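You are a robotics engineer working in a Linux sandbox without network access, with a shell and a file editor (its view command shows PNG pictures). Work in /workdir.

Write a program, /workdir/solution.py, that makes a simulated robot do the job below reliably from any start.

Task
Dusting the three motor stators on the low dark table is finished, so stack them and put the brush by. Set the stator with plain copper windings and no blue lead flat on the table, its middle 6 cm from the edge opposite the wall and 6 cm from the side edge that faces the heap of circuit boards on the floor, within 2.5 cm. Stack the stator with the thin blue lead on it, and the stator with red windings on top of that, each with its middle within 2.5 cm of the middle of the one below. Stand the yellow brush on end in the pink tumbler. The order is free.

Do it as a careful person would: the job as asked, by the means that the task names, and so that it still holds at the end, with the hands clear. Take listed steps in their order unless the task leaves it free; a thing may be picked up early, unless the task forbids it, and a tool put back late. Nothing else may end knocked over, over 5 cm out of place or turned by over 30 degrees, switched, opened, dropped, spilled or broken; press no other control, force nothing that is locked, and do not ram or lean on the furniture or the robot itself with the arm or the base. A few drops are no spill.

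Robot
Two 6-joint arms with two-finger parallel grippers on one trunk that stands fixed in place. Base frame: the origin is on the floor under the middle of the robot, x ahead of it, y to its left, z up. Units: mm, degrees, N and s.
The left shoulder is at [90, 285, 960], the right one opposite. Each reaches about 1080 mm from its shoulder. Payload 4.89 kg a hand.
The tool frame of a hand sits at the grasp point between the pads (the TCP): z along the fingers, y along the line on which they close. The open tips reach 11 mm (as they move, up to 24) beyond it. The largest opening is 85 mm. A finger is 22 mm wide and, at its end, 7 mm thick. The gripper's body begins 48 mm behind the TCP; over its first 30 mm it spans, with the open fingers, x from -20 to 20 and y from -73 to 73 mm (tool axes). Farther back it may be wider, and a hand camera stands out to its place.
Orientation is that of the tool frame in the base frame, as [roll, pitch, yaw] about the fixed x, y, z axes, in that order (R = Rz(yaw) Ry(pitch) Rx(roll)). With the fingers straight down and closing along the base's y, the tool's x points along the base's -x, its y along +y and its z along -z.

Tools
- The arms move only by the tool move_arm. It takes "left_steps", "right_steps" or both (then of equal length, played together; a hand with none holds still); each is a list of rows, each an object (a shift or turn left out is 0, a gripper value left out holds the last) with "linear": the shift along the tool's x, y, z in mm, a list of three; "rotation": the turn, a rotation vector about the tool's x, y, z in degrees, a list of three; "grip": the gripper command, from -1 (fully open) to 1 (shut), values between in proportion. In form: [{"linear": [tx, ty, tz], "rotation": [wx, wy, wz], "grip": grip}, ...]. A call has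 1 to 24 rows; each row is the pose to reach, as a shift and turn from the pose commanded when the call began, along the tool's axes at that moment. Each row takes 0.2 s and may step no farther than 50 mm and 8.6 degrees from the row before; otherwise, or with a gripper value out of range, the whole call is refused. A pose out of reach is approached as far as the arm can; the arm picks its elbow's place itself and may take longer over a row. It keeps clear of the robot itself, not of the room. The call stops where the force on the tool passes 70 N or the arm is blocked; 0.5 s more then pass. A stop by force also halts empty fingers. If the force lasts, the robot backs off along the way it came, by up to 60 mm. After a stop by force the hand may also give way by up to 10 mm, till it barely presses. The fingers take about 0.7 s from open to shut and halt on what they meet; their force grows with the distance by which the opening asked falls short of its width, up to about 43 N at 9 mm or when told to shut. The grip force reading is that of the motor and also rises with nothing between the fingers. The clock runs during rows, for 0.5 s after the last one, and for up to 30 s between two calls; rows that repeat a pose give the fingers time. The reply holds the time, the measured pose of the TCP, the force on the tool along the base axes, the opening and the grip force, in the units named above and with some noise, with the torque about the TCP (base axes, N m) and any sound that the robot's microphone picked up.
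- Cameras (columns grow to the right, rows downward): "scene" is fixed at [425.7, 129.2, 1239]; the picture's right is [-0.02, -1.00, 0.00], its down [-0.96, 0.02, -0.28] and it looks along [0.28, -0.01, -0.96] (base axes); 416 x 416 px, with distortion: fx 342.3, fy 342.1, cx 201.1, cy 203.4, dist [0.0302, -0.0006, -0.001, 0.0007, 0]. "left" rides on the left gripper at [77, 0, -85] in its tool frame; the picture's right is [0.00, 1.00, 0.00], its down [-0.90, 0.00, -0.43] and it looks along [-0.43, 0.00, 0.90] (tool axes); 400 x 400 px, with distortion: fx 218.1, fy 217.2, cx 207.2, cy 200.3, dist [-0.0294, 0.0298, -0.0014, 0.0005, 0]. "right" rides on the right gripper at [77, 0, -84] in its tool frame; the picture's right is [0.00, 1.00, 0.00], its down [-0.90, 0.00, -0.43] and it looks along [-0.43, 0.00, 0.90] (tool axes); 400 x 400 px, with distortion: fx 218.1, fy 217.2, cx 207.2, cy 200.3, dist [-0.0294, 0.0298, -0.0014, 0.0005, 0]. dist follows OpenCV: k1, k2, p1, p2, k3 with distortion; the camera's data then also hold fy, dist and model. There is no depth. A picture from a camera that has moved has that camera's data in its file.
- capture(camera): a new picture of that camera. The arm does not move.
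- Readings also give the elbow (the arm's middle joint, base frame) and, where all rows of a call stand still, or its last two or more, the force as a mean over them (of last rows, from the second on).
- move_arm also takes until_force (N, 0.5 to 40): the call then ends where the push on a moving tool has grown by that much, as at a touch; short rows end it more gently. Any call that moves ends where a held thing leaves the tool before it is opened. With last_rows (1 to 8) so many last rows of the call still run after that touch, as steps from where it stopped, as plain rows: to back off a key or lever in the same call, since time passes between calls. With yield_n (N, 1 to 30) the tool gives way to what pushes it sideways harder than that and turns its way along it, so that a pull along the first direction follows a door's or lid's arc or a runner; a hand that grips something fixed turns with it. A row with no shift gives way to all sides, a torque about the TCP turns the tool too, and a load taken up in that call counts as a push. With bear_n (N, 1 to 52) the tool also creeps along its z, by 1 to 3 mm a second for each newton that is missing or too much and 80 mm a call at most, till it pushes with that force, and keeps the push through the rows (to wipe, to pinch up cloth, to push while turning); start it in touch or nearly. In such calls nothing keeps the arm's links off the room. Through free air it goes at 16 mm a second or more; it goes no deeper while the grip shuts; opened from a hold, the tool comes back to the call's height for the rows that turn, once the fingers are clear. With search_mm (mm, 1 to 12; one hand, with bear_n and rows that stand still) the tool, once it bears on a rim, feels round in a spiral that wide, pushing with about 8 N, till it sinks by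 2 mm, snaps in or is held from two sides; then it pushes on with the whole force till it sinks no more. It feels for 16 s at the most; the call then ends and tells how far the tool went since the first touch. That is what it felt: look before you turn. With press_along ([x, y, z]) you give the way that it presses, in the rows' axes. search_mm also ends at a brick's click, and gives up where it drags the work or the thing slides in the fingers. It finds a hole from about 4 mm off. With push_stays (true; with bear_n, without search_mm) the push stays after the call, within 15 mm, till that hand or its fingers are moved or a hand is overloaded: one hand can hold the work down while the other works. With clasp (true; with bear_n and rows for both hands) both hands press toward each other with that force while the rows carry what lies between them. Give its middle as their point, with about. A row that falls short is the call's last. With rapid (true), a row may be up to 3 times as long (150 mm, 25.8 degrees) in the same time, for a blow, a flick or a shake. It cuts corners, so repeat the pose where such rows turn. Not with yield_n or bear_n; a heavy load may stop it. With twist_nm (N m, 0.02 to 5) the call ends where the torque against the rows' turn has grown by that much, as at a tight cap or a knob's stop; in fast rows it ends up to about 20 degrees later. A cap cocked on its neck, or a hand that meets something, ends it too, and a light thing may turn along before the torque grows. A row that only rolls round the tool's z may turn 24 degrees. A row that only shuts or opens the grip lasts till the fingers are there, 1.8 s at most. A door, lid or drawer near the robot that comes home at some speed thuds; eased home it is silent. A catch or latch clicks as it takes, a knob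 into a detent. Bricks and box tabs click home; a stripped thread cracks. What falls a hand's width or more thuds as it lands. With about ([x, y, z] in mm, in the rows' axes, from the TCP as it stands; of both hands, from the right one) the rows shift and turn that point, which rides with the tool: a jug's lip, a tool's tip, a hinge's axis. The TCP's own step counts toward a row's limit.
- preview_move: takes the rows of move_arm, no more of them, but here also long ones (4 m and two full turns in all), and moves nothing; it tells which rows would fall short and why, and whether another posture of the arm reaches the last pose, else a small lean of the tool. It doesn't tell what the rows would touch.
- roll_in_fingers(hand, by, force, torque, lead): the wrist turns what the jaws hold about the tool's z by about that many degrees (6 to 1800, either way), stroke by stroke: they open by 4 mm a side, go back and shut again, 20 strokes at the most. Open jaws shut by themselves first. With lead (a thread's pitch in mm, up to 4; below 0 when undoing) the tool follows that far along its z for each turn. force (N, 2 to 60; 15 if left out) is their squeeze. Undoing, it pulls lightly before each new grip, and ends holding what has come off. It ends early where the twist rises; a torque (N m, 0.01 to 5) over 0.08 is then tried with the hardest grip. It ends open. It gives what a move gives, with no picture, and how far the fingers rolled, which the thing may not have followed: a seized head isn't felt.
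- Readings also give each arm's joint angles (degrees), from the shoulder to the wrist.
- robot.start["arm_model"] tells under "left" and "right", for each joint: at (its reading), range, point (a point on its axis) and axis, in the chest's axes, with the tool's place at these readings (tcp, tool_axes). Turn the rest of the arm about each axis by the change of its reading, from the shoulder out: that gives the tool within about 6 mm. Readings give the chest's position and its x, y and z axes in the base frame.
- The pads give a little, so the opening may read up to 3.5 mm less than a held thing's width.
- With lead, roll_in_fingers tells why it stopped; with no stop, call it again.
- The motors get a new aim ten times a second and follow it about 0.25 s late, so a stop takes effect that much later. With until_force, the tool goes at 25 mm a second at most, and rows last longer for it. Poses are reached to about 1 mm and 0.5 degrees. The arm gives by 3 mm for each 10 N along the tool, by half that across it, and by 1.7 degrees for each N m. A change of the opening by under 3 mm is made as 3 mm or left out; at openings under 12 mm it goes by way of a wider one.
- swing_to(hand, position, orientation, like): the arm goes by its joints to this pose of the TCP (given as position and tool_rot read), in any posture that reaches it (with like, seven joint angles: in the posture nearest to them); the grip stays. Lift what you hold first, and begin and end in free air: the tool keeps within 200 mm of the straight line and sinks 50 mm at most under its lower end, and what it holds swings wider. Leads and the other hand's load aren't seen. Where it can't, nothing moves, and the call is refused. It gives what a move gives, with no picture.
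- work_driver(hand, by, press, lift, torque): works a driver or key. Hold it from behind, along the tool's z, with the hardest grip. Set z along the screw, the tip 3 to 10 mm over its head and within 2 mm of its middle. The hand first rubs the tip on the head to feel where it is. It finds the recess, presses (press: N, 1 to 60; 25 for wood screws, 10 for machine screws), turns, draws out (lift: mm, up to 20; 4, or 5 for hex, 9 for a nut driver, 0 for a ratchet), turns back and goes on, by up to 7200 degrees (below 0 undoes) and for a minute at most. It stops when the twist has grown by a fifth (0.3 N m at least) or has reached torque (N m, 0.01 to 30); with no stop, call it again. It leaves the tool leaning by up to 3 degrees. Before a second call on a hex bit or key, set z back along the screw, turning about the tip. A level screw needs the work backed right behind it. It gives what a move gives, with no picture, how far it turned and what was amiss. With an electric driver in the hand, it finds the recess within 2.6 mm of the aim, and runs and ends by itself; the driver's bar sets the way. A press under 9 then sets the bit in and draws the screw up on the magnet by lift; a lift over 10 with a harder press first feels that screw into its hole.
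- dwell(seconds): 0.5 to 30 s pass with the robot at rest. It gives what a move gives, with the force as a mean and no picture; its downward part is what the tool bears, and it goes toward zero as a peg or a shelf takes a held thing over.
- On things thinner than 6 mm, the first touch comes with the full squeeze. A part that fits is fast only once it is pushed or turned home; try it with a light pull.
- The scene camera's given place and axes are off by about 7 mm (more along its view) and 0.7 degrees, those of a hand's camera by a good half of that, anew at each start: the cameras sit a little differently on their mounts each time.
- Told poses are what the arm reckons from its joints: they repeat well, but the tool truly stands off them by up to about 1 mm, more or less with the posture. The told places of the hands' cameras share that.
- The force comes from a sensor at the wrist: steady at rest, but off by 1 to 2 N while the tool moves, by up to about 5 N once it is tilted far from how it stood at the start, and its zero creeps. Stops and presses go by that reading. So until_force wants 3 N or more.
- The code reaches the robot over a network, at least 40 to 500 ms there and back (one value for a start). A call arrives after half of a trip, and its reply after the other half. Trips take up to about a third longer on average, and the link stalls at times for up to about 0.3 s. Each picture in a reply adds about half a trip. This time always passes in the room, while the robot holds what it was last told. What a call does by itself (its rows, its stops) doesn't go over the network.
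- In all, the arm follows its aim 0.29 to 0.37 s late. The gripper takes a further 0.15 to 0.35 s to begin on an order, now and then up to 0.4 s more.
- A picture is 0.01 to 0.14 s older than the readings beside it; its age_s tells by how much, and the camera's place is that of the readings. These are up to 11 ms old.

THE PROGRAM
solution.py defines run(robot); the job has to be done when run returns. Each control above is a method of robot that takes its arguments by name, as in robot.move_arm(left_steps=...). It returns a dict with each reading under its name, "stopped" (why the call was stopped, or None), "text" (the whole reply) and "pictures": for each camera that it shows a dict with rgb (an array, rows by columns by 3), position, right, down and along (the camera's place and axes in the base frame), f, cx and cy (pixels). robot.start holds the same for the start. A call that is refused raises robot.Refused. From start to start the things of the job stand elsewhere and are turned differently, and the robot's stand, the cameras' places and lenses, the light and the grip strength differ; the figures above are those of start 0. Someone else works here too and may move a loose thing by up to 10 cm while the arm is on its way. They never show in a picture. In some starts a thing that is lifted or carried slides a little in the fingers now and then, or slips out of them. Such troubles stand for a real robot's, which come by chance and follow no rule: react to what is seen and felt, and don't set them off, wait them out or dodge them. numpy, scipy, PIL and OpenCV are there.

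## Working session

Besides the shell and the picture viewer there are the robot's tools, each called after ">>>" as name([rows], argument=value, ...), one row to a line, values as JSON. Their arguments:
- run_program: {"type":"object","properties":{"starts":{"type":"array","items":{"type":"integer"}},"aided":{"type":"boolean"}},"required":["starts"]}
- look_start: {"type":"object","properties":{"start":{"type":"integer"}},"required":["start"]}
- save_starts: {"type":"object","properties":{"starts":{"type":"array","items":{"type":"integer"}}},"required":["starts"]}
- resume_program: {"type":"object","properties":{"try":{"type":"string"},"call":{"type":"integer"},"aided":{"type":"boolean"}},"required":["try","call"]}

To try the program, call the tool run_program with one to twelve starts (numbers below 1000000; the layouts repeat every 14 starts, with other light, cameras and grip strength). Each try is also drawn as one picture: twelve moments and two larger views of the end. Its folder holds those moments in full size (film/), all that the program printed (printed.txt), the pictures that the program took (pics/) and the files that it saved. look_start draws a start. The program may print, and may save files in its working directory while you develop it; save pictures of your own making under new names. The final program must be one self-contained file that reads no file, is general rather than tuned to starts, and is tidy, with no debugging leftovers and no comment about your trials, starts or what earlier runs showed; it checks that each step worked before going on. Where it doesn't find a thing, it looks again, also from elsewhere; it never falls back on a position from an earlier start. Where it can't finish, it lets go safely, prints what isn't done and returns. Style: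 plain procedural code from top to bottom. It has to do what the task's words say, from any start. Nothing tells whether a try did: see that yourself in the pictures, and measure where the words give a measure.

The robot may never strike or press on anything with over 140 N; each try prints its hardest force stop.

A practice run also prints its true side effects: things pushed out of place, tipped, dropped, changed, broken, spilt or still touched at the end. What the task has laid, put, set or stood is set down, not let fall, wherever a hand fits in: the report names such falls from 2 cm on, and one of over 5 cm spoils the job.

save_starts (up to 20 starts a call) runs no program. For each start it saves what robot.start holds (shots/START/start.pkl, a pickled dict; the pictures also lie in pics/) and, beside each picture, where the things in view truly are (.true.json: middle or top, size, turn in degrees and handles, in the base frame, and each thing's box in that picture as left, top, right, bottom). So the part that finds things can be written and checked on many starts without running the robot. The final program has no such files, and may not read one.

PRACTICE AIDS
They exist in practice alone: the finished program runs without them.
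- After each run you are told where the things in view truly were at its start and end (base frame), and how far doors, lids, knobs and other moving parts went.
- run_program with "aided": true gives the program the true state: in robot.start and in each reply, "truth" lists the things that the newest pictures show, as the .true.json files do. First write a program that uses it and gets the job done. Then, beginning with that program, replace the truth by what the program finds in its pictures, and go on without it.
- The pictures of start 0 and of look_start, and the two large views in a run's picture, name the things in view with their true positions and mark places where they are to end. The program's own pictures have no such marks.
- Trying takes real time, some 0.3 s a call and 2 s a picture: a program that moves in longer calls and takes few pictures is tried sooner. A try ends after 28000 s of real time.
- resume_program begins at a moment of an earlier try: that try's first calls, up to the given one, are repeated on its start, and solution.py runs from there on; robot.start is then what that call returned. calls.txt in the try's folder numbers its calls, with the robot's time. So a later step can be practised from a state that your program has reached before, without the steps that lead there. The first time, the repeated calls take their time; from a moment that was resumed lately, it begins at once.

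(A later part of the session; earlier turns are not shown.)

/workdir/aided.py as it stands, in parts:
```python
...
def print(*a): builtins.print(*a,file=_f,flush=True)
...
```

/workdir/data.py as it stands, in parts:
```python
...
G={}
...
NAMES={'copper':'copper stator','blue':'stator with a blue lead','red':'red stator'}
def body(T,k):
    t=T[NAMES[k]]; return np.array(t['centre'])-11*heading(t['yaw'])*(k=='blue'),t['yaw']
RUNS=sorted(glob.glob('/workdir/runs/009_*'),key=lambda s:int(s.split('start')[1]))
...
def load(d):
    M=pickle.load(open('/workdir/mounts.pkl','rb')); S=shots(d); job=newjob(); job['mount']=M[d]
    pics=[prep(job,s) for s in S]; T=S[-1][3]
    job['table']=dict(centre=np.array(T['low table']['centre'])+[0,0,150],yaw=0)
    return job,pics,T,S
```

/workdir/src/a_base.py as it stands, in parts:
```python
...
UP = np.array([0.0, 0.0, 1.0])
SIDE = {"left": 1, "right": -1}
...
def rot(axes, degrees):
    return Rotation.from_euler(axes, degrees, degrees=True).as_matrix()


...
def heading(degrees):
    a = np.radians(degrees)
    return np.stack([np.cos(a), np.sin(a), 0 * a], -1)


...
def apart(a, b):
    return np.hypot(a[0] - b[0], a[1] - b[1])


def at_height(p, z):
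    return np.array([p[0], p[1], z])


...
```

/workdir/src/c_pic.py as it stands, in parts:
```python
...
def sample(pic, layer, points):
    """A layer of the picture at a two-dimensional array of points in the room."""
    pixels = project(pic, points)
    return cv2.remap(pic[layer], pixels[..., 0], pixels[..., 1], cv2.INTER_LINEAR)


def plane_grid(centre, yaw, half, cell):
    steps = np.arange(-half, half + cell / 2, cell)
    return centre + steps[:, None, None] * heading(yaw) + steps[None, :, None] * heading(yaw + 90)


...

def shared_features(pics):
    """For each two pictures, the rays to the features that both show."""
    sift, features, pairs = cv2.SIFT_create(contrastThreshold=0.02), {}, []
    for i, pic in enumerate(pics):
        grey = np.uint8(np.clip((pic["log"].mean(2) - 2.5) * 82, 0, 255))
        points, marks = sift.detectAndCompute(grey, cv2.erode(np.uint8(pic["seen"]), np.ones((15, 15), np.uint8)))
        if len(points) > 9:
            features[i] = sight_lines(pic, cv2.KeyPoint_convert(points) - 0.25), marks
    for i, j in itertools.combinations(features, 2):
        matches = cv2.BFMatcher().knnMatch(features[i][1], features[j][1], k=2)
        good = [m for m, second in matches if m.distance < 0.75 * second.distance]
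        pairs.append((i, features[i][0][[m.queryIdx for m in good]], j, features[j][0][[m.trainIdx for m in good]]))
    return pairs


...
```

View /workdir/v/s.png

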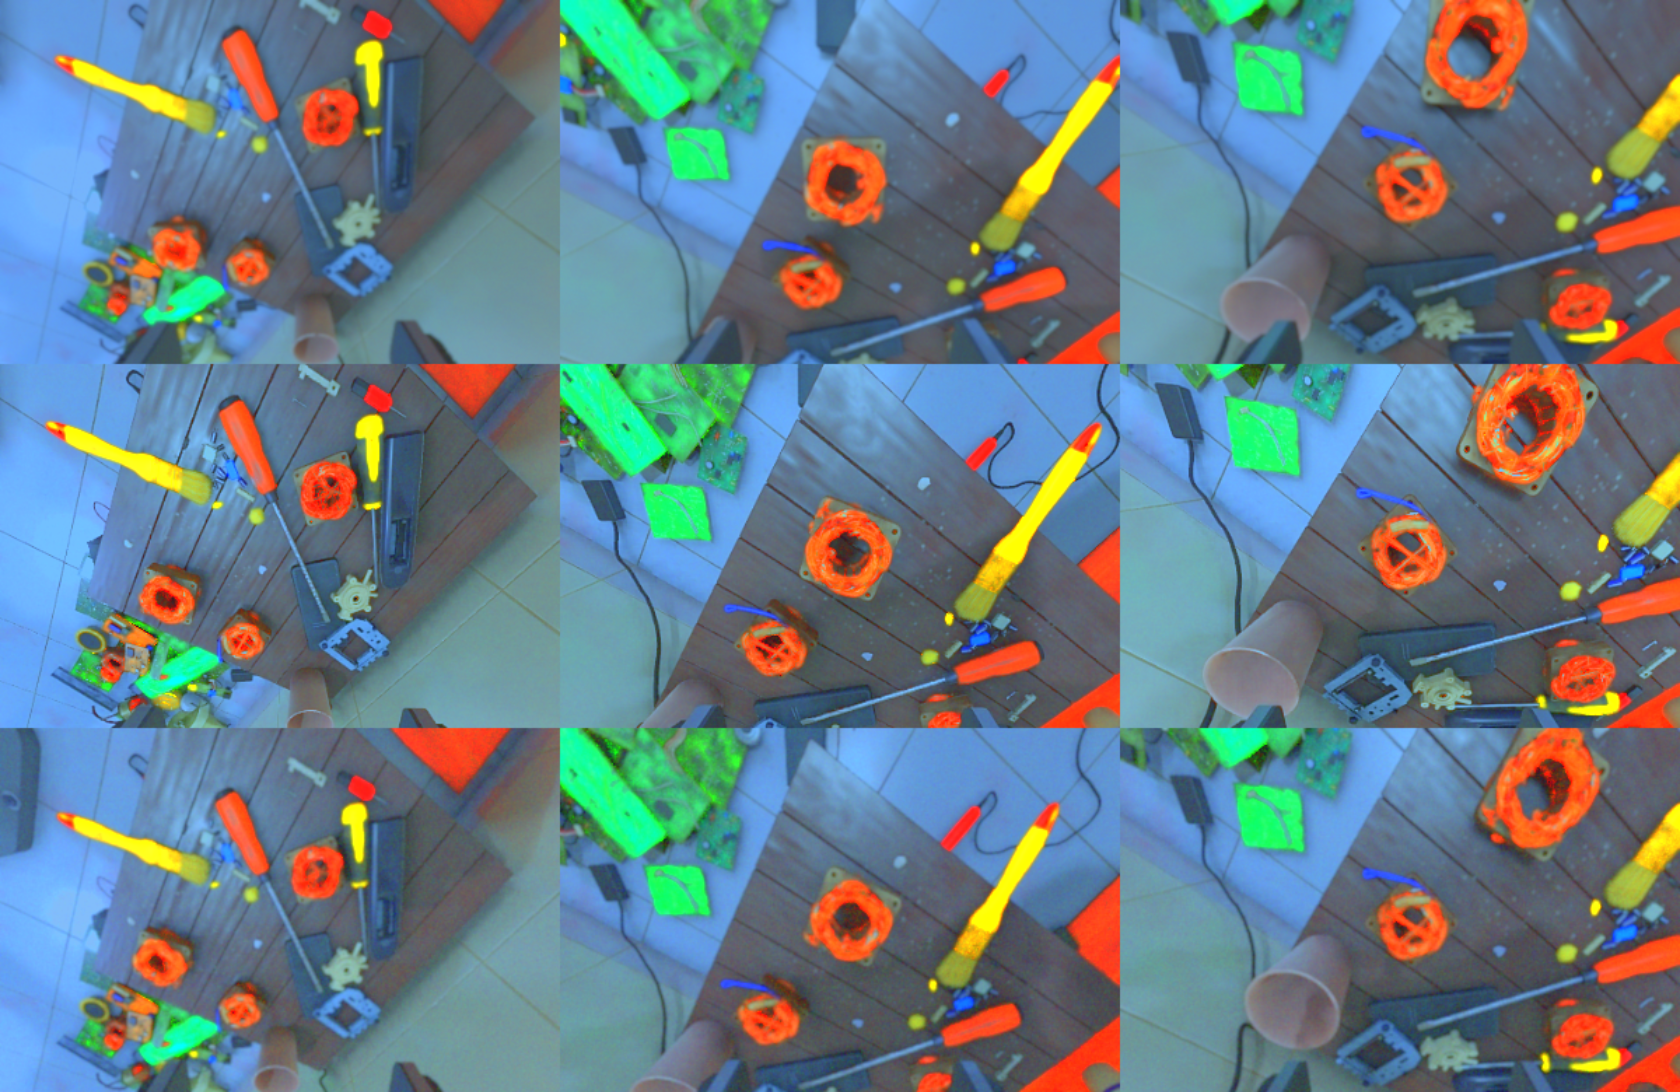

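```bash
cd /workdir && python3 - <<'E'
s=open('src/c_pic.py').read()
s=s.replace('''def shared_features''','''def ramp(x, low, high):
    return np.clip((x - low) / (high - low), 0, 1)


def add_colours(pic, table_colour):
    """Add layers that tell how much each pixel looks like a material, judged against the table's colour."""
    log = pic["log"] - table_colour
    red, amber = (cv2.GaussianBlur(log[..., i] - log[..., i + 1], (0, 0), 0.6) for i in (0, 1))
    pic.update(light=log.mean(2), red=red, amber=amber,
               copper=ramp(red, 0.08, 0.18) * ramp(amber, 0.03, 0.1) * ramp(amber - red, 0.4, 0.25),
               yellow=ramp(amber - red, 0.3, 0.55) * ramp(red, -0.2, -0.1),
               blue=ramp(amber, -0.2, -0.35), green=ramp(red, -0.3, -0.45) * ramp(amber, -0.1, 0.0))
    return pic


def table_colour(pics, table):
    grid = plane_grid(table["centre"], table["yaw"], 190, 5)
    return np.median(np.concatenate([sample(pic, "log", grid)[sample(pic, "seen", grid) > 0.9] for pic in pics]), 0)


def blend(pics, layer, points):
    """The layer's mean over the pictures that show each point, and how many do."""
    seen = [sample(pic, "seen", points) for pic in pics]
    total = sum(sample(pic, layer, points) * weight for pic, weight in zip(pics, seen))
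    return total / np.maximum(sum(seen), 0.01), sum(seen)


def mean_at(pics, layer, points, unseen=0.0):
    """The layer's mean over all points and pictures; where none of them is in sight, the value unseen."""
    value, count = blend(pics, layer, points)
    return float((value * count).sum() + unseen) / float(count.sum() + 1)


def shared_features''')
open('src/c_pic.py','w').write(s)
E
cat > src/d_find.py <<'E'

# ---------------------------------------------------------------- finding things

def circles(centre, radii, count=48):
    return centre + np.array(radii, float)[:, None, None] * heading(np.arange(count) * 360 / count)


def ring_kernel(inner, outer, cell, half):
    ring = np.linalg.norm(plane_grid(np.zeros(3), 0, half, cell), axis=2)
    ring = np.float32((ring >= inner) & (ring <= outer))
    return ring / ring.sum()


def climb(score, start, step):
    """The nearby maximum of a score."""
    simplex = np.vstack([start, start + np.diag(np.broadcast_to(step, len(start)))])
    result = minimize(lambda x: -score(x), start, method="Nelder-Mead",
                      options={"initial_simplex": simplex, "xatol": 0.2, "fatol": 1e-3})
    return result.x, -result.fun


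def ring_score(pics, centre, radius):
    """How well a level ring of windings with this outer radius fits the pictures."""
    return (mean_at(pics, "copper", circles(centre, radius - np.arange(1, 9, 2)))
            - mean_at(pics, "copper", circles(centre, radius + np.arange(1, 9, 2)), 0.5))


def find_rings(pics, centre, half, heights):
    """Centres of the rings of windings that all pictures agree on, the clearest first."""
    kernel, scores = ring_kernel(16, 26, 3, 42) - ring_kernel(33, 42, 3, 42), []
    for z in heights:
        copper, count = blend(pics, "copper", plane_grid(at_height(centre, z), 0, half + 42, 3))
        scores.append(cv2.filter2D(copper ** 2 * ramp(count, min(len(pics), 2) - 1, min(len(pics), 2)), -1, kernel)[14:-14, 14:-14])
    scores, grid, rings = np.array(scores), plane_grid(centre, 0, half, 3), []
    while scores.max() > 0.35 and len(rings) < 6:
        k, i, j = np.unravel_index(scores.argmax(), scores.shape)
        rings.append((at_height(grid[i, j], heights[k]), scores.max()))
        scores[:, np.linalg.norm(grid - grid[i, j], axis=2) < 45] = 0
    return rings


def describe_ring(pics, centre):
    x, score = climb(lambda x: ring_score(pics, x[:3], x[3]), np.append(centre, 27.0), 3.0)
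    centre, band = x[:3], circles(x[:3], (17, 20, 23))
    lead = blend(pics, "blue", circles(centre - 2 * UP, np.arange(30, 56, 2), 120))[0]
    return {"centre": centre, "radius": x[3], "score": score, "lead": lead.mean(), "leaddir": lead.mean(0).argmax() * 3,
            "redness": mean_at(pics, "red", band) - mean_at(pics, "amber", band),
            "hole": mean_at(pics, "copper", circles(centre, (2, 5, 8)))}

E
cat >> data.py <<'E'
def loadc(d):
    job,pics,T,S=load(d)
    W={h:table_colour([p for p in pics if p['camera']==h][:4],job['table']) for h in SIDE}
    for p in pics: add_colours(p,W[p['camera']])
    return job,pics,T,S
E
cat > t_ring.py <<'E'
from data import *
R={}
for d in RUNS:
    job,pics,T,S=loadc(d)
    for nm,sub in(('L',pics[4:8]),('R',pics[:4])):
        t=time.time(); rings=find_rings(sub,job['table']['centre'],201,np.arange(325,445,6)); t=time.time()-t
        for c,sc in rings:
            r=describe_ring(sub,c); k=min(NAMES,key=lambda k:apart(body(T,k)[0],c)); b,y=body(T,k)
            if apart(b,c)>15: print('false',d,nm,c,sc,r); continue
            e=r['centre']-at_height(b,300); e=rot('z',-y)@e
            R.setdefault((k,nm),[]).append([*e,r['radius'],sc,r['score'],r['lead']*100,r['redness'],r['hole'],(r['leaddir']-y+180)%360-180])
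    for k,sub in(('copper',pics[8:10]),('red',pics[10:12]),('blue',pics[12:14])):
        b,y=body(T,k); (c,sc),*_=find_rings(sub,b,30,np.arange(325,445,6)); r=describe_ring(sub,c);e=rot('z',-y)@(r['centre']-at_height(b,300))
        R.setdefault((k,'close'),[]).append([*e,r['radius'],sc,r['score'],r['lead']*100,r['redness'],r['hole'],(r['leaddir']-y+180)%360-180])
print(t,'dx dy z r coarse score lead redness hole leaddir')
for k,v in sorted(R.items()): v=np.array(v); print(k,len(v),'\n min',v.min(0),'\n max',v.max(0))
E
python3 t_ring.py
```

```text
false /workdir/runs/009_start0 L [531. 391. 415.] 0.5214667 {'centre': array([516.46, 361.74, 418.6 ]), 'radius': np.float64(4.947398701670962), 'score': np.float64(0.26579130098417203), 'lead': np.float32(0.0), 'leaddir': np.int64(0), 'redness': 0.1339235338785244, 'hole': 0.8371461650491998}
false /workdir/runs/009_start0 L [723. 391. 439.] 0.4189794 {'centre': array([725.52, 395.13, 438.43]), 'radius': np.float64(29.669058144714384), 'score': np.float64(0.25935597445175873), 'lead': np.float32(0.034469273), 'leaddir': np.int64(159), 'redness': 0.15697339956882123, 'hole': 0.961909835611889}
false /workdir/runs/009_start0 R [540. 355. 427.] 0.51571393 {'centre': array([540.65, 355.4 , 427.44]), 'radius': np.float64(26.70533659977503), 'score': np.float64(0.17134384097545563), 'lead': np.float32(0.0), 'leaddir': np.int64(0), 'redness': 0.2061450787260782, 'hole': 0.9965397923875432}
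false /workdir/runs/009_start0 R [714. 376. 403.] 0.45123988 {'centre': array([709.3 , 343.59, 457.49]), 'radius': np.float64(9.834671942059778), 'score': np.float64(0.29937456419836284), 'lead': np.float32(0.0019332296), 'leaddir': np.int64(105), 'redness': 0.14492321387100388, 'hole': 0.9469687688480096}
false /workdir/runs/009_start0 R [654. 391. 409.] 0.45005837 {'centre': array([645.31, 389.55, 413.36]), 'radius': np.float64(32.53072988526719), 'score': np.float64(0.1398548685774802), 'lead': np.float32(0.00036040423), 'leaddir': np.int64(54), 'redness': 0.20733181583887245, 'hole': 0.9965407604999471}
false /workdir/runs/009_start1 L [576. 314. 439.] 0.5261776 {'centre': array([578.88, 312.11, 440.93]), 'radius': np.float64(30.43000831103771), 'score': np.float64(0.2240269654190451), 'lead': np.float32(0.0), 'leaddir': np.int64(0), 'redness': 0.22237366234233963, 'hole': 0.9965397923875432}
false /workdir/runs/009_start1 L [531. 341. 403.] 0.42253506 {'centre': array([529.92, 342.78, 405.83]), 'radius': np.float64(22.574205796302294), 'score': np.float64(0.10127263817933363), 'lead': np.float32(0.0), 'leaddir': np.int64(0), 'redness': 0.2142553495025385, 'hole': 0.9965397923875432}
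false /workdir/runs/009_start1 L [744. 341. 373.] 0.38397187 {'centre': array([741.3 , 312.97, 422.7 ]), 'radius': np.float64(5.820507264109094), 'score': np.float64(0.29629007052552725), 'lead': np.float32(0.0), 'leaddir': np.int64(0), 'redness': 0.11303305743594982, 'hole': 0.8425769720892061}
false /workdir/runs/009_start1 R [537. 305. 409.] 0.5573476 {'centre': array([537.85, 304.68, 409.73]), 'radius': np.float64(27.050677632160387), 'score': np.float64(0.1749062907813984), 'lead': np.float32(0.0), 'leaddir': np.int64(0), 'redness': 0.20541686475236645, 'hole': 0.9965397923875432}
false /workdir/runs/009_start1 R [723. 323. 397.] 0.45297757 {'centre': array([720.93, 319.89, 403.19]), 'radius': np.float64(25.740767978199997), 'score': np.float64(0.21479680115592814), 'lead': np.float32(0.0), 'leaddir': np.int64(0), 'redness': 0.18366528700604762, 'hole': 0.9976905311778291}
false /workdir/runs/009_start1 R [657. 341. 367.] 0.43965697 {'centre': array([655.37, 341.13, 365.1 ]), 'radius': np.float64(31.151751801081808), 'score': np.float64(0.11642870161913366), 'lead': np.float32(0.0), 'leaddir': np.int64(0), 'redness': 0.19357935041584215, 'hole': 0.9976905311778291}
false /workdir/runs/009_start2 L [564. 320. 439.] 0.4806071 {'centre': array([570.42, 315.32, 441.51]), 'radius': np.float64(33.41642623766082), 'score': np.float64(0.20966443515960909), 'lead': np.float32(0.0), 'leaddir': np.int64(0), 'redness': 0.22712108233102213, 'hole': 0.9965397923875432}
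false /workdir/runs/009_start2 L [702. 335. 415.] 0.4091723 {'centre': array([708.54, 332.53, 416.06]), 'radius': np.float64(23.190156585723663), 'score': np.float64(0.19590226532179156), 'lead': np.float32(0.002797193), 'leaddir': np.int64(138), 'redness': 0.20437398760228176, 'hole': 0.9976905311778291}
false /workdir/runs/009_start2 L [624. 206. 325.] 0.3526561 {'centre': array([617.45, 222.65, 320.01]), 'radius': np.float64(16.254540845483305), 'score': np.float64(0.5917112948215519), 'lead': np.float32(0.016918758), 'leaddir': np.int64(288), 'redness': 0.07011518032133476, 'hole': 0.952145687215663}
false /workdir/runs/009_start2 R [552. 302. 421.] 0.53632474 {'centre': array([551.3 , 302.01, 422.21]), 'radius': np.float64(27.73732838701477), 'score': np.float64(0.16451650356570313), 'lead': np.float32(0.0), 'leaddir': np.int64(0), 'redness': 0.20882448770595669, 'hole': 0.9965397923875432}
false /workdir/runs/009_start2 R [657. 323. 403.] 0.4324701 {'centre': array([658.52, 326.71, 397.58]), 'radius': np.float64(31.62401941680898), 'score': np.float64(0.1336168731406554), 'lead': np.float32(0.0), 'leaddir': np.int64(0), 'redness': 0.20351948971270925, 'hole': 0.9967045244388713}
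false /workdir/runs/009_start2 R [714. 317. 403.] 0.42813465 {'centre': array([709.88, 289.68, 443.51]), 'radius': np.float64(11.960225399370824), 'score': np.float64(0.32315327184774756), 'lead': np.float32(0.0001155465), 'leaddir': np.int64(96), 'redness': 0.11505562410474393, 'hole': 0.9976051101508372}
false /workdir/runs/009_start3 L [579. 261. 439.] 0.476446 {'centre': array([585.6 , 256.46, 446.29]), 'radius': np.float64(28.1233905802291), 'score': np.float64(0.21063716304933344), 'lead': np.float32(0.0), 'leaddir': np.int64(0), 'redness': 0.2147160446531612, 'hole': 0.996639714375722}
false /workdir/runs/009_start3 L [705. 276. 421.] 0.47321945 {'centre': array([708.75, 274.16, 429.25]), 'radius': np.float64(24.916050571222772), 'score': np.float64(0.21395181630496962), 'lead': np.float32(0.02574981), 'leaddir': np.int64(156), 'redness': 0.1947942211249558, 'hole': 0.9973386980369515}
false /workdir/runs/009_start3 L [534. 270. 403.] 0.35526195 {'centre': array([531.66, 264.99, 404.37]), 'radius': np.float64(23.136620206403382), 'score': np.float64(0.18879172585227266), 'lead': np.float32(0.0), 'leaddir': np.int64(0), 'redness': 0.2098687775819772, 'hole': 0.9864303430471453}
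false /workdir/runs/009_start3 R [558. 267. 421.] 0.5345367 {'centre': array([590.75, 251.19, 457.89]), 'radius': np.float64(15.133969682831193), 'score': np.float64(0.40345985261346784), 'lead': np.float32(1.5155723e-07), 'leaddir': np.int64(333), 'redness': 0.22106735871639493, 'hole': 0.9965397923875432}
false /workdir/runs/009_start3 R [666. 291. 367.] 0.41337806 {'centre': array([666.24, 289.46, 364.7 ]), 'radius': np.float64(33.869125138830675), 'score': np.float64(0.11213813831711128), 'lead': np.float32(0.0), 'leaddir': np.int64(0), 'redness': 0.1751604661554428, 'hole': 0.9976905311778291}
false /workdir/runs/009_start3 R [732. 276. 385.] 0.4023684 {'centre': array([732.43, 275.2 , 389.13]), 'radius': np.float64(26.235218655341715), 'score': np.float64(0.18883296364471325), 'lead': np.float32(0.0), 'leaddir': np.int64(0), 'redness': 0.1730419802060028, 'hole': 0.9976905311778291}
false /workdir/runs/009_start4 L [576. 314. 439.] 0.52817607 {'centre': array([572.78, 318.96, 431.98]), 'radius': np.float64(34.579257843142), 'score': np.float64(0.21056684197546127), 'lead': np.float32(0.0), 'leaddir': np.int64(0), 'redness': 0.21768646712642703, 'hole': 0.9965397923875432}
false /workdir/runs/009_start4 L [705. 341. 403.] 0.42143017 {'centre': array([707.67, 338.99, 403.1 ]), 'radius': np.float64(25.868344572501947), 'score': np.float64(0.19535066117211386), 'lead': np.float32(0.007848293), 'leaddir': np.int64(150), 'redness': 0.19972214908027208, 'hole': 0.9974868457256784}
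false /workdir/runs/009_start4 L [534. 341. 403.] 0.41594318 {'centre': array([532.53, 346.13, 421.3 ]), 'radius': np.float64(4.815466733794425), 'score': np.float64(0.15418090494449121), 'lead': np.float32(0.0), 'leaddir': np.int64(0), 'redness': 0.1593226612514363, 'hole': 0.9021247414981618}
false /workdir/runs/009_start4 R [531. 308. 415.] 0.48973498 {'centre': array([535.47, 306.37, 418.2 ]), 'radius': np.float64(20.857096062162373), 'score': np.float64(0.19959460773958604), 'lead': np.float32(0.0), 'leaddir': np.int64(0), 'redness': 0.18465825770184255, 'hole': 0.9965397923875432}
false /workdir/runs/009_start4 R [717. 320. 403.] 0.44491953 {'centre': array([717.24, 320.29, 403.44]), 'radius': np.float64(27.45193120239132), 'score': np.float64(0.20549338421664642), 'lead': np.float32(0.0), 'leaddir': np.int64(0), 'redness': 0.18166506715693326, 'hole': 0.9976905311778291}
false /workdir/runs/009_start4 R [660. 341. 397.] 0.42884687 {'centre': array([646.6 , 350.35, 390.1 ]), 'radius': np.float64(34.08899677867997), 'score': np.float64(0.1304046665900791), 'lead': np.float32(0.0), 'leaddir': np.int64(0), 'redness': 0.22467753529171702, 'hole': 0.9951059118908258}
false /workdir/runs/009_start5 L [523. 308. 439.] 0.47442213 {'centre': array([528.81, 302.97, 444.11]), 'radius': np.float64(29.83390233300299), 'score': np.float64(0.20512630853897718), 'lead': np.float32(0.0), 'leaddir': np.int64(0), 'redness': 0.21468889187479429, 'hole': 0.9965397923875432}
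false /workdir/runs/009_start5 L [652. 320. 421.] 0.46408123 {'centre': array([651.65, 318.35, 423.26]), 'radius': np.float64(28.726525537967788), 'score': np.float64(0.1924683351105403), 'lead': np.float32(0.025481336), 'leaddir': np.int64(153), 'redness': 0.20042965648906608, 'hole': 0.9976905311778291}
false /workdir/runs/009_start5 L [487. 341. 409.] 0.43636554 {'centre': array([481.71, 352.53, 423.27]), 'radius': np.float64(6.060335511897746), 'score': np.float64(0.31050890296564015), 'lead': np.float32(0.0), 'leaddir': np.int64(0), 'redness': 0.1124845754740211, 'hole': 0.834605738551051}
false /workdir/runs/009_start5 R [505. 305. 415.] 0.5802426 {'centre': array([505.42, 306.07, 416.64]), 'radius': np.float64(26.209371220063584), 'score': np.float64(0.17674644319827426), 'lead': np.float32(0.0), 'leaddir': np.int64(0), 'redness': 0.1885606490019759, 'hole': 0.9965397923875432}
false /workdir/runs/009_start5 R [664. 317. 397.] 0.4581362 {'centre': array([665.89, 314.72, 400.46]), 'radius': np.float64(25.427912651668727), 'score': np.float64(0.21470069068378073), 'lead': np.float32(0.0), 'leaddir': np.int64(0), 'redness': 0.17950800081551976, 'hole': 0.9976905311778291}
false /workdir/runs/009_start5 R [601. 320. 403.] 0.44448945 {'centre': array([597.49, 319.52, 403.63]), 'radius': np.float64(31.690547429887147), 'score': np.float64(0.13896630484952366), 'lead': np.float32(0.0), 'leaddir': np.int64(0), 'redness': 0.18681833897794495, 'hole': 0.9976677128553663}
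false /workdir/runs/009_start6 L [576. 320. 439.] 0.49737895 {'centre': array([577.02, 319.6 , 437.26]), 'radius': np.float64(33.326720249024476), 'score': np.float64(0.205966115404004), 'lead': np.float32(0.0), 'leaddir': np.int64(0), 'redness': 0.22992886768129908, 'hole': 0.9965397923875432}
false /workdir/runs/009_start6 L [708. 341. 409.] 0.38442487 {'centre': array([712.12, 341.58, 405.39]), 'radius': np.float64(25.163321628973485), 'score': np.float64(0.18651951482070528), 'lead': np.float32(0.0012559639), 'leaddir': np.int64(132), 'redness': 0.2094691675199372, 'hole': 0.9976703740707996}
false /workdir/runs/009_start6 L [531. 326. 403.] 0.35739374 {'centre': array([525.96, 299.47, 415.21]), 'radius': np.float64(4.472934085872348), 'score': np.float64(0.2673000583400974), 'lead': np.float32(0.0), 'leaddir': np.int64(0), 'redness': 0.13959194962128635, 'hole': 0.833654647879947}
false /workdir/runs/009_start6 R [534. 311. 403.] 0.5507657 {'centre': array([534.5 , 312.46, 403.19]), 'radius': np.float64(26.987547969750473), 'score': np.float64(0.176714799979646), 'lead': np.float32(0.0), 'leaddir': np.int64(0), 'redness': 0.19312358191578124, 'hole': 0.9965397923875432}
false /workdir/runs/009_start6 R [720. 326. 391.] 0.45001855 {'centre': array([719.52, 322.31, 396.64]), 'radius': np.float64(25.90671347225462), 'score': np.float64(0.21818750314785118), 'lead': np.float32(0.0), 'leaddir': np.int64(0), 'redness': 0.18073264350121582, 'hole': 0.9976905311778291}
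false /workdir/runs/009_start6 R [627. 341. 367.] 0.4410115 {'centre': array([623.02, 349.35, 355.4 ]), 'radius': np.float64(35.600290905477664), 'score': np.float64(0.1072898094159831), 'lead': np.float32(0.0), 'leaddir': np.int64(0), 'redness': 0.1860802985388216, 'hole': 0.9971204895167821}
false /workdir/runs/009_start7 L [523. 329. 439.] 0.49275592 {'centre': array([523.79, 327.17, 440.65]), 'radius': np.float64(28.75518576377076), 'score': np.float64(0.20336354458402583), 'lead': np.float32(0.0), 'leaddir': np.int64(0), 'redness': 0.2138460741302398, 'hole': 0.9965397923875432}
false /workdir/runs/009_start7 L [601. 326. 427.] 0.35205236 {'centre': array([604.46, 323.79, 427.36]), 'radius': np.float64(25.273693691362084), 'score': np.float64(0.19422543716916496), 'lead': np.float32(0.030295474), 'leaddir': np.int64(54), 'redness': 0.21596561881076703, 'hole': 0.9976905311778291}
false /workdir/runs/009_start7 R [502. 323. 415.] 0.5477805 {'centre': array([502.36, 325.05, 415.74]), 'radius': np.float64(26.501688981884406), 'score': np.float64(0.17523399049860056), 'lead': np.float32(0.0), 'leaddir': np.int64(0), 'redness': 0.19976368060666777, 'hole': 0.9965397923875432}
false /workdir/runs/009_start7 R [670. 332. 397.] 0.4139403 {'centre': array([669.28, 330.8 , 398.1 ]), 'radius': np.float64(28.92810699953087), 'score': np.float64(0.16959381280101204), 'lead': np.float32(0.0), 'leaddir': np.int64(0), 'redness': 0.18465667659261242, 'hole': 0.9976905311778291}
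false /workdir/runs/009_start7 R [607. 341. 397.] 0.3924633 {'centre': array([591.37, 357.61, 411.45]), 'radius': np.float64(37.220138310459134), 'score': np.float64(0.20342353340029773), 'lead': np.float32(0.0), 'leaddir': np.int64(0), 'redness': 0.22665204674824294, 'hole': 0.9940217994150238}
false /workdir/runs/009_start8 L [543. 379. 415.] 0.6230427 {'centre': array([542.47, 379.34, 415.27]), 'radius': np.float64(28.021644148265644), 'score': np.float64(0.19779613134304108), 'lead': np.float32(0.0), 'leaddir': np.int64(0), 'redness': 0.2143258223484132, 'hole': 0.9965397923875432}
false /workdir/runs/009_start8 L [615. 376. 439.] 0.4382754 {'centre': array([611.25, 373.16, 444.81]), 'radius': np.float64(30.91613803600481), 'score': np.float64(0.19761982275761902), 'lead': np.float32(0.0016192296), 'leaddir': np.int64(30), 'redness': 0.2112438277532712, 'hole': 0.9976905311778291}
false /workdir/runs/009_start8 L [723. 385. 439.] 0.38118932 {'centre': array([731.42, 367.36, 463.9 ]), 'radius': np.float64(14.188663201522889), 'score': np.float64(0.46704242646436134), 'lead': np.float32(0.045453887), 'leaddir': np.int64(144), 'redness': 0.17845805743467716, 'hole': 0.9976905311778291}
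false /workdir/runs/009_start8 R [657. 385. 427.] 0.56709415 {'centre': array([652.21, 385.15, 432.5 ]), 'radius': np.float64(27.80701212866111), 'score': np.float64(0.21298585437579276), 'lead': np.float32(0.0040506716), 'leaddir': np.int64(60), 'redness': 0.2094569999485603, 'hole': 0.9974705181979419}
false /workdir/runs/009_start8 R [531. 349. 415.] 0.533229 {'centre': array([594.62, 334.82, 482.02]), 'radius': np.float64(4.049582837449662), 'score': np.float64(0.4348450605336174), 'lead': np.float32(0.0), 'leaddir': np.int64(0), 'redness': 0.08797306978995587, 'hole': 0.6979072271964942}
false /workdir/runs/009_start8 R [717. 382. 391.] 0.42488134 {'centre': array([718.06, 381.11, 391.74]), 'radius': np.float64(29.412200528162124), 'score': np.float64(0.18871838036245858), 'lead': np.float32(0.0), 'leaddir': np.int64(0), 'redness': 0.16962943973727718, 'hole': 0.9976905311778291}
false /workdir/runs/009_start9 L [517. 388. 439.] 0.5513954 {'centre': array([509.91, 387.46, 440.74]), 'radius': np.float64(30.36700534960732), 'score': np.float64(0.25187143878924734), 'lead': np.float32(0.0), 'leaddir': np.int64(0), 'redness': 0.2007583983536119, 'hole': 0.9965397923875432}
false /workdir/runs/009_start9 L [676. 391. 439.] 0.4025315 {'centre': array([678.87, 381.77, 461.15]), 'radius': np.float64(16.71700046678012), 'score': np.float64(0.3968641948480047), 'lead': np.float32(0.057937358), 'leaddir': np.int64(120), 'redness': 0.22899942168445625, 'hole': 0.9974958371988594}
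false /workdir/runs/009_start9 L [562. 391. 439.] 0.37322935 {'centre': array([558.55, 383.82, 445.58]), 'radius': np.float64(29.46156777455853), 'score': np.float64(0.17215238891071472), 'lead': np.float32(0.0), 'leaddir': np.int64(0), 'redness': 0.2248373373047309, 'hole': 0.9976905311778291}
false /workdir/runs/009_start9 R [604. 391. 427.] 0.60879546 {'centre': array([606.99, 389.05, 431.35]), 'radius': np.float64(24.57225700861786), 'score': np.float64(0.22001422515553992), 'lead': np.float32(0.0017383776), 'leaddir': np.int64(96), 'redness': 0.20706981755867893, 'hole': 0.9976905311778291}
false /workdir/runs/009_start9 R [481. 364. 409.] 0.49206543 {'centre': array([479.55, 368.48, 410.02]), 'radius': np.float64(23.14893300211463), 'score': np.float64(0.18388406173805827), 'lead': np.float32(0.0), 'leaddir': np.int64(0), 'redness': 0.17762289004982848, 'hole': 0.9831217729509083}
false /workdir/runs/009_start9 R [667. 388. 391.] 0.38469875 {'centre': array([660.2 , 357.59, 454.25]), 'radius': np.float64(4.332630959108787), 'score': np.float64(0.34485128937609544), 'lead': np.float32(0.0032260008), 'leaddir': np.int64(93), 'redness': 0.1161263604317942, 'hole': 0.7712192165204234}
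false /workdir/runs/009_start12 L [528. 323. 439.] 0.47833553 {'centre': array([529.25, 321.52, 439.64]), 'radius': np.float64(31.570410700907072), 'score': np.float64(0.1967969125410347), 'lead': np.float32(0.0), 'leaddir': np.int64(0), 'redness': 0.2237906437205054, 'hole': 0.996192904109959}
false /workdir/runs/009_start12 L [657. 341. 415.] 0.37844428 {'centre': array([656.63, 346.87, 414.49]), 'radius': np.float64(29.61257868255734), 'score': np.float64(0.17378712827138865), 'lead': np.float32(0.03017525), 'leaddir': np.int64(135), 'redness': 0.19429187025814632, 'hole': 0.9976905311778291}
false /workdir/runs/009_start12 L [483. 329. 403.] 0.36531812 {'centre': array([476.97, 329.9 , 398.83]), 'radius': np.float64(26.80762156603497), 'score': np.float64(0.17346437146135674), 'lead': np.float32(0.0), 'leaddir': np.int64(0), 'redness': 0.21638575887185066, 'hole': 0.9929644838748919}
false /workdir/runs/009_start12 R [612. 341. 421.] 0.5353893 {'centre': array([606.44, 343.52, 421.52]), 'radius': np.float64(26.852167101366575), 'score': np.float64(0.2319475106844947), 'lead': np.float32(0.00031452422), 'leaddir': np.int64(81), 'redness': 0.21049699047723472, 'hole': 0.9976248793884065}
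false /workdir/runs/009_start12 R [480. 317. 397.] 0.52014416 {'centre': array([485.87, 322.73, 404.22]), 'radius': np.float64(24.147838858480718), 'score': np.float64(0.19235687442381322), 'lead': np.float32(0.0), 'leaddir': np.int64(0), 'redness': 0.19922752769538446, 'hole': 0.9965397923875432}
false /workdir/runs/009_start12 R [672. 329. 397.] 0.40337363 {'centre': array([666.35, 308.35, 447.74]), 'radius': np.float64(9.002967157532527), 'score': np.float64(0.343947974907549), 'lead': np.float32(0.00063430745), 'leaddir': np.int64(84), 'redness': 0.12498058947116766, 'hole': 0.9481126794591678}
false /workdir/runs/009_start13 L [576. 323. 439.] 0.5314688 {'centre': array([576.67, 322.65, 440.58]), 'radius': np.float64(27.566973206251426), 'score': np.float64(0.2064794191329009), 'lead': np.float32(0.0), 'leaddir': np.int64(0), 'redness': 0.22204459503578333, 'hole': 0.9965397923875432}
false /workdir/runs/009_start13 L [534. 341. 409.] 0.36121425 {'centre': array([531.65, 350.85, 419.96]), 'radius': np.float64(4.94679357344811), 'score': np.float64(0.16029449066558443), 'lead': np.float32(0.0), 'leaddir': np.int64(0), 'redness': 0.17435028249896226, 'hole': 0.8949474083923551}
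false /workdir/runs/009_start13 R [579. 305. 439.] 0.6005772 {'centre': array([581.07, 309.16, 440.23]), 'radius': np.float64(28.977380392806175), 'score': np.float64(0.2805335325857734), 'lead': np.float32(0.0030776488), 'leaddir': np.int64(30), 'redness': 0.2083496316367555, 'hole': 0.9965397923875432}
false /workdir/runs/009_start13 R [723. 323. 397.] 0.44042063 {'centre': array([721.74, 322.5 , 397.79]), 'radius': np.float64(27.325764044526437), 'score': np.float64(0.20100149783144428), 'lead': np.float32(0.0), 'leaddir': np.int64(0), 'redness': 0.16967068231358318, 'hole': 0.9976905311778291}
false /workdir/runs/009_start13 R [543. 338. 409.] 0.42030555 {'centre': array([544.46, 347.36, 428.08]), 'radius': np.float64(6.292617717350666), 'score': np.float64(0.32180254786083384), 'lead': np.float32(0.0), 'leaddir': np.int64(0), 'redness': 0.11279734414438378, 'hole': 0.8308799194757662}
0.13219976425170898 dx dy z r coarse score lead redness hole leaddir
('blue', 'L') 12 
 min [ -6.2   -0.07  35.49  26.61   0.62   0.59   0.32   0.02   0.76 -10.  ] 
 max [-1.89  3.92 40.02 27.82  0.79  0.71  0.54  0.05  0.83 -6.  ]
('blue', 'R') 12 
 min [ -7.81  -0.71  32.63  26.25   0.68   0.57   0.1    0.02   0.62 -46.  ] 
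 max [-2.44  4.84 45.98 28.08  0.81  0.7   0.53  0.03  0.89 -6.  ]
('blue', 'close') 12 
 min [-5.09 -0.38 32.97 26.04  0.74  0.68  0.87  0.02  0.69 -7.  ] 
 max [-1.64  4.01 38.38 27.79  0.82  0.75  1.36  0.04  0.85 -4.  ]
('copper', 'L') 12 
 min [  -1.69   -1.61   41.08   30.19    0.86    0.65    0.      0.04    0.39 -124.  ] 
 max [  4.42   2.63  44.24  30.89   0.94   0.78   0.09   0.06   0.96 171.  ]
('copper', 'R') 12 
 min [  -1.69   -5.15   37.6    29.52    0.91    0.69    0.      0.04    0.21 -165.  ] 
 max [  7.7    3.27  51.28  31.02   0.97   0.78   0.05   0.06   0.89 171.  ]
('copper', 'close') 12 
 min [  -1.92   -1.95   42.17   29.78    0.94    0.77    0.      0.03    0.06 -151.  ] 
 max [  4.95   2.96  49.92  31.29   0.97   0.82   0.     0.06   0.22 171.  ]
('red', 'L') 12 
 min [  -3.28   -1.92   32.65   28.13    0.94    0.78    0.      0.2     0.85 -175.  ] 
 max [  0.47   2.25  34.3   28.65   0.97   0.83   0.01   0.22   0.94 128.  ]
('red', 'R') 12 
 min [ -3.21  -0.23  29.1   27.49   0.94   0.79   0.     0.19   0.86 128.  ] 
 max [  0.62   4.35  42.83  29.08   0.99   0.82   0.     0.2    0.97 128.  ]
('red', 'close') 12 
 min [ -3.18  -1.74  33.25  27.55   0.93   0.83   0.     0.19   0.87 128.  ] 
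 max [  0.43   1.85  35.89  28.03   0.97   0.87   0.     0.22   0.96 128.  ]
```

```bash
cd /workdir && python3 - <<'E'
s=open('src/d_find.py').read()
a=s.index('def find_rings'); b=s.index('def describe_ring')
s=s[:a]+'''def find_rings(pics, centre, half, heights):
    """Centres of the rings of windings that the pictures agree on, the clearest first."""
    inside, outside, needed, scores = ring_kernel(16, 26, 3, 42), ring_kernel(33, 42, 3, 42), min(len(pics), 2), []
    for z in heights:
        copper, count = blend(pics, "copper", plane_grid(at_height(centre, z), 0, half + 42, 3))
        score = cv2.filter2D(copper ** 2 * ramp(count, needed - 1, needed), -1, inside) - cv2.filter2D(copper, -1, outside)
        scores.append(score[14:-14, 14:-14])
    scores, grid, rings = np.array(scores), plane_grid(centre, 0, half, 3), []
    while scores.max() > 0.3 and len(rings) < 8:
        k, i, j = np.unravel_index(scores.argmax(), scores.shape)
        rings.append((at_height(grid[i, j], heights[k]), scores.max()))
        scores[:, np.linalg.norm(grid - grid[i, j], axis=2) < 45] = 0
    return rings


'''+s[b:]
open('src/d_find.py','w').write(s)
E
cat > t_v.py <<'E'
from data import *
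rows=[]
for d in [RUNS[i] for i in (0,3,7,8,11)]:
    job,pics,T,S=loadc(d); r=[]
    for k,sub,z in(('copper',pics[8:10],337),('red',pics[10:12],328),('blue',pics[12:14],334)):
        b,y=body(T,k)
        for p in sub:
            im=np.uint8(np.clip((sample(p,'log',plane_grid(at_height(b,z),y,50,0.4))-3)*110,0,255))[:,:,::-1].copy()
            for u in(-1,0,1):
                for v in(-1,0,1): cv2.circle(im,(125+u*70,125+v*70),2,(0,255,255),-1)
            r.append(im)
    rows.append(np.hstack(r))
cv2.imwrite('v/s.png',np.vstack(rows))
E
python3 t_v.py; python3 t_ring.py | grep false | cut -c1-70 | wc -l
```

```text
37
```

View /workdir/v/s.png

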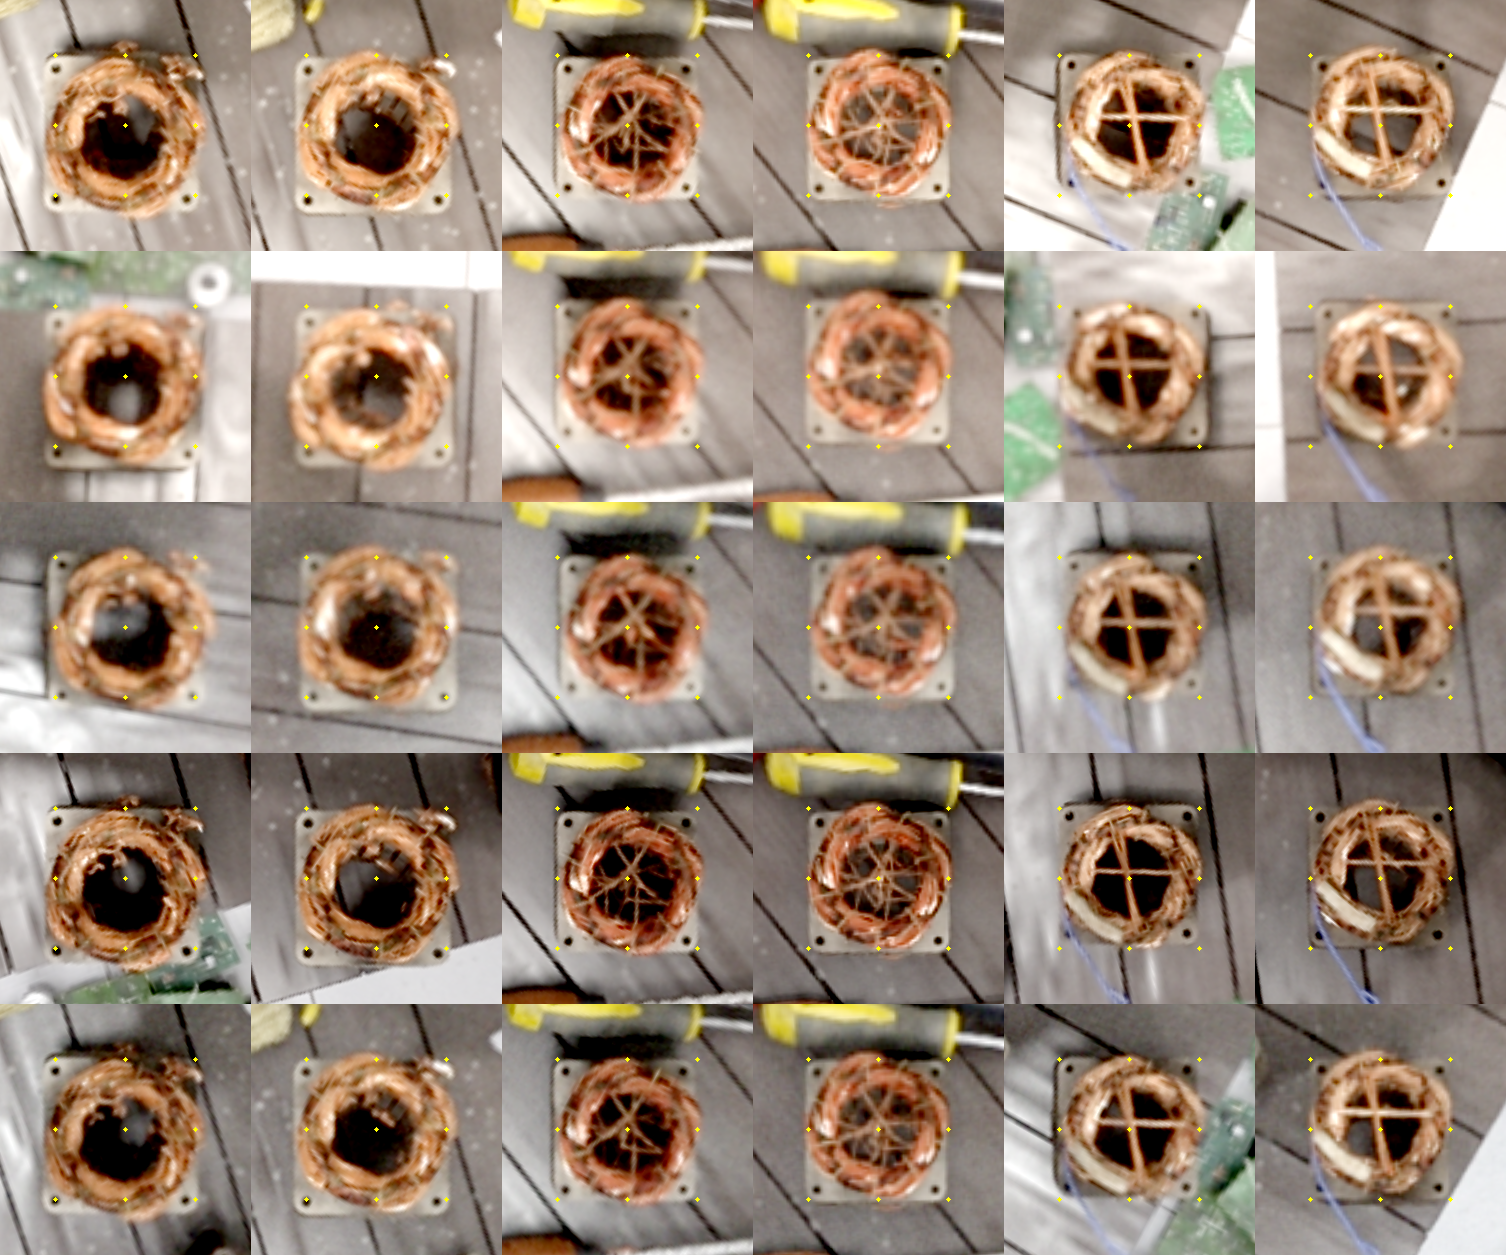

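```bash
cd /workdir && cat >> src/d_find.py <<'E'

def fit_core(pics, centre, reach):
    """The core's middle and the yaw of its flats, from its four bolt holes, which lie reach from the middle."""
    grid, holes, count = plane_grid(centre, 0, 48, 0.75), 0, 0.01
    for pic in pics:
        light, seen = sample(pic, "light", grid), cv2.erode(sample(pic, "seen", grid), np.ones((9, 9), np.uint8))
        smooth = cv2.GaussianBlur(light, (0, 0), 1.7)
        around = [np.roll(smooth, np.rint(4.6 * heading(a)[:2]).astype(int), (0, 1)) for a in range(0, 360, 45)]
        spot = np.minimum.reduce([around[k] + around[k + 4] for k in range(4)]) / 2 - smooth
        bare = 1 - cv2.GaussianBlur(sample(pic, "copper", grid), (0, 0), 1.5)
        olive = cv2.GaussianBlur(np.clip(sample(pic, "amber", grid) - sample(pic, "red", grid), 0, 0.1), (0, 0), 2.0)
        holes, count = holes + seen * bare * (np.tanh(np.maximum(spot, 0) * 6) + WO * olive), count + seen
    holes, fits = np.sqrt(cv2.GaussianBlur(holes / count, (0, 0), 1.0) + 0.01), []
    for yaw in range(0, 90, 2):
        corners = np.rint(64 + reach / 0.75 * heading(yaw + 45 + np.arange(4) * 90)[:, :2]).astype(int)
        score = np.mean([holes[i - 7:i + 8, j - 7:j + 8] for i, j in corners], 0)
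        i, j = np.unravel_index(score.argmax(), score.shape)
        fits.append((score[i, j], yaw, grid[57 + i, 57 + j]))
    best = max(fits, key=lambda fit: fit[0])
    rival = max(fit[0] for fit in fits if abs((fit[1] - best[1] + 45) % 90 - 45) > 16)
    return best[2], best[1], best[0] - rival

WO=3
E
cat > t_yaw.py <<'E'
from data import *
D=[loadc(d) for d in RUNS]
for WO in (0,2,5):
  G['WO']=WO; R={}
  for job,pics,T,S in D:
    for k,sub,z,r in(('copper',pics[8:10],337,36.5),('red',pics[10:12],328,33),('blue',pics[12:14],334,33)):
        b,y=body(T,k); ring=describe_ring(sub,at_height(b,z+7))['centre']
        for nm,s in(('2',sub),('1',sub[:1]),('1',sub[1:]),('S',pics[4:8])):
            c,yaw,m=fit_core(s,at_height(ring,z),r)
            R.setdefault((k,nm),[]).append([(yaw-y+45)%90-45,m,*(rot('z',-y)@(c-ring))[:2]])
  print('WO',WO)
  for k,v in sorted(R.items()):
    v=np.array(v); ok=abs(v[:,0])<8; print(k,'bad',(~ok).sum(),v[~ok,1],'yaw err',abs(v[ok,0]).max(),'margin',np.percentile(v[ok,1],[0,50]),'shift',v[ok,2:].mean(0),v[ok,2:].std(0))
E
python3 t_yaw.py
```

```text
WO 0
('blue', '1') bad 0 [] yaw err 1.0 margin [0.19 0.33] shift [ 1.68 -1.39] [0.34 0.72]
('blue', '2') bad 0 [] yaw err 1.0 margin [0.27 0.38] shift [ 1.76 -1.26] [0.21 0.65]
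('blue', 'S') bad 0 [] yaw err 1.0 margin [0.17 0.33] shift [ 1.54 -1.14] [0.55 0.64]
('copper', '1') bad 0 [] yaw err 1.0 margin [0.11 0.26] shift [0.95 0.08] [0.65 0.95]
('copper', '2') bad 0 [] yaw err 1.0 margin [0.19 0.32] shift [0.97 0.06] [0.6  0.85]
('copper', 'S') bad 1 [0.01] yaw err 1.0 margin [0.02 0.21] shift [0.53 0.57] [0.57 0.71]
('red', '1') bad 0 [] yaw err 0.0 margin [0.23 0.46] shift [ 0.96 -0.16] [0.41 0.24]
('red', '2') bad 0 [] yaw err 0.0 margin [0.38 0.49] shift [ 1.   -0.17] [0.25 0.27]
('red', 'S') bad 0 [] yaw err 0.0 margin [0.07 0.35] shift [ 1.13 -0.23] [0.48 0.36]
WO 2
('blue', '1') bad 0 [] yaw err 1.0 margin [0.18 0.31] shift [ 1.68 -1.39] [0.34 0.72]
('blue', '2') bad 0 [] yaw err 1.0 margin [0.26 0.4 ] shift [ 1.76 -1.26] [0.21 0.65]
('blue', 'S') bad 0 [] yaw err 1.0 margin [0.17 0.31] shift [ 1.54 -1.14] [0.55 0.64]
('copper', '1') bad 0 [] yaw err 1.0 margin [0.12 0.25] shift [0.95 0.08] [0.65 0.95]
('copper', '2') bad 0 [] yaw err 1.0 margin [0.22 0.32] shift [0.97 0.06] [0.6  0.85]
('copper', 'S') bad 1 [0.01] yaw err 1.0 margin [0.03 0.22] shift [0.5  0.51] [0.51 0.79]
('red', '1') bad 0 [] yaw err 0.0 margin [0.3  0.45] shift [ 0.96 -0.16] [0.41 0.24]
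('red', '2') bad 0 [] yaw err 0.0 margin [0.35 0.47] shift [ 1.   -0.17] [0.25 0.27]
('red', 'S') bad 0 [] yaw err 0.0 margin [0.13 0.33] shift [ 1.08 -0.27] [0.46 0.43]
WO 5
('blue', '1') bad 0 [] yaw err 1.0 margin [0.14 0.31] shift [ 1.68 -1.39] [0.34 0.72]
('blue', '2') bad 0 [] yaw err 1.0 margin [0.22 0.39] shift [ 1.78 -1.38] [0.21 0.71]
('blue', 'S') bad 0 [] yaw err 1.0 margin [0.16 0.27] shift [ 1.57 -1.09] [0.51 0.74]
('copper', '1') bad 0 [] yaw err 1.0 margin [0.08 0.28] shift [0.98 0.08] [0.66 0.98]
('copper', '2') bad 0 [] yaw err 1.0 margin [0.26 0.31] shift [0.97 0.06] [0.6  0.85]
('copper', 'S') bad 1 [0.] yaw err 1.0 margin [0.05 0.19] shift [0.43 0.42] [0.52 0.74]
('red', '1') bad 0 [] yaw err 0.0 margin [0.31 0.43] shift [ 0.98 -0.14] [0.4 0.3]
('red', '2') bad 0 [] yaw err 0.0 margin [0.33 0.44] shift [ 0.97 -0.12] [0.2  0.22]
('red', 'S') bad 0 [] yaw err 0.0 margin [0.14 0.31] shift [ 1.04 -0.22] [0.39 0.46]
```

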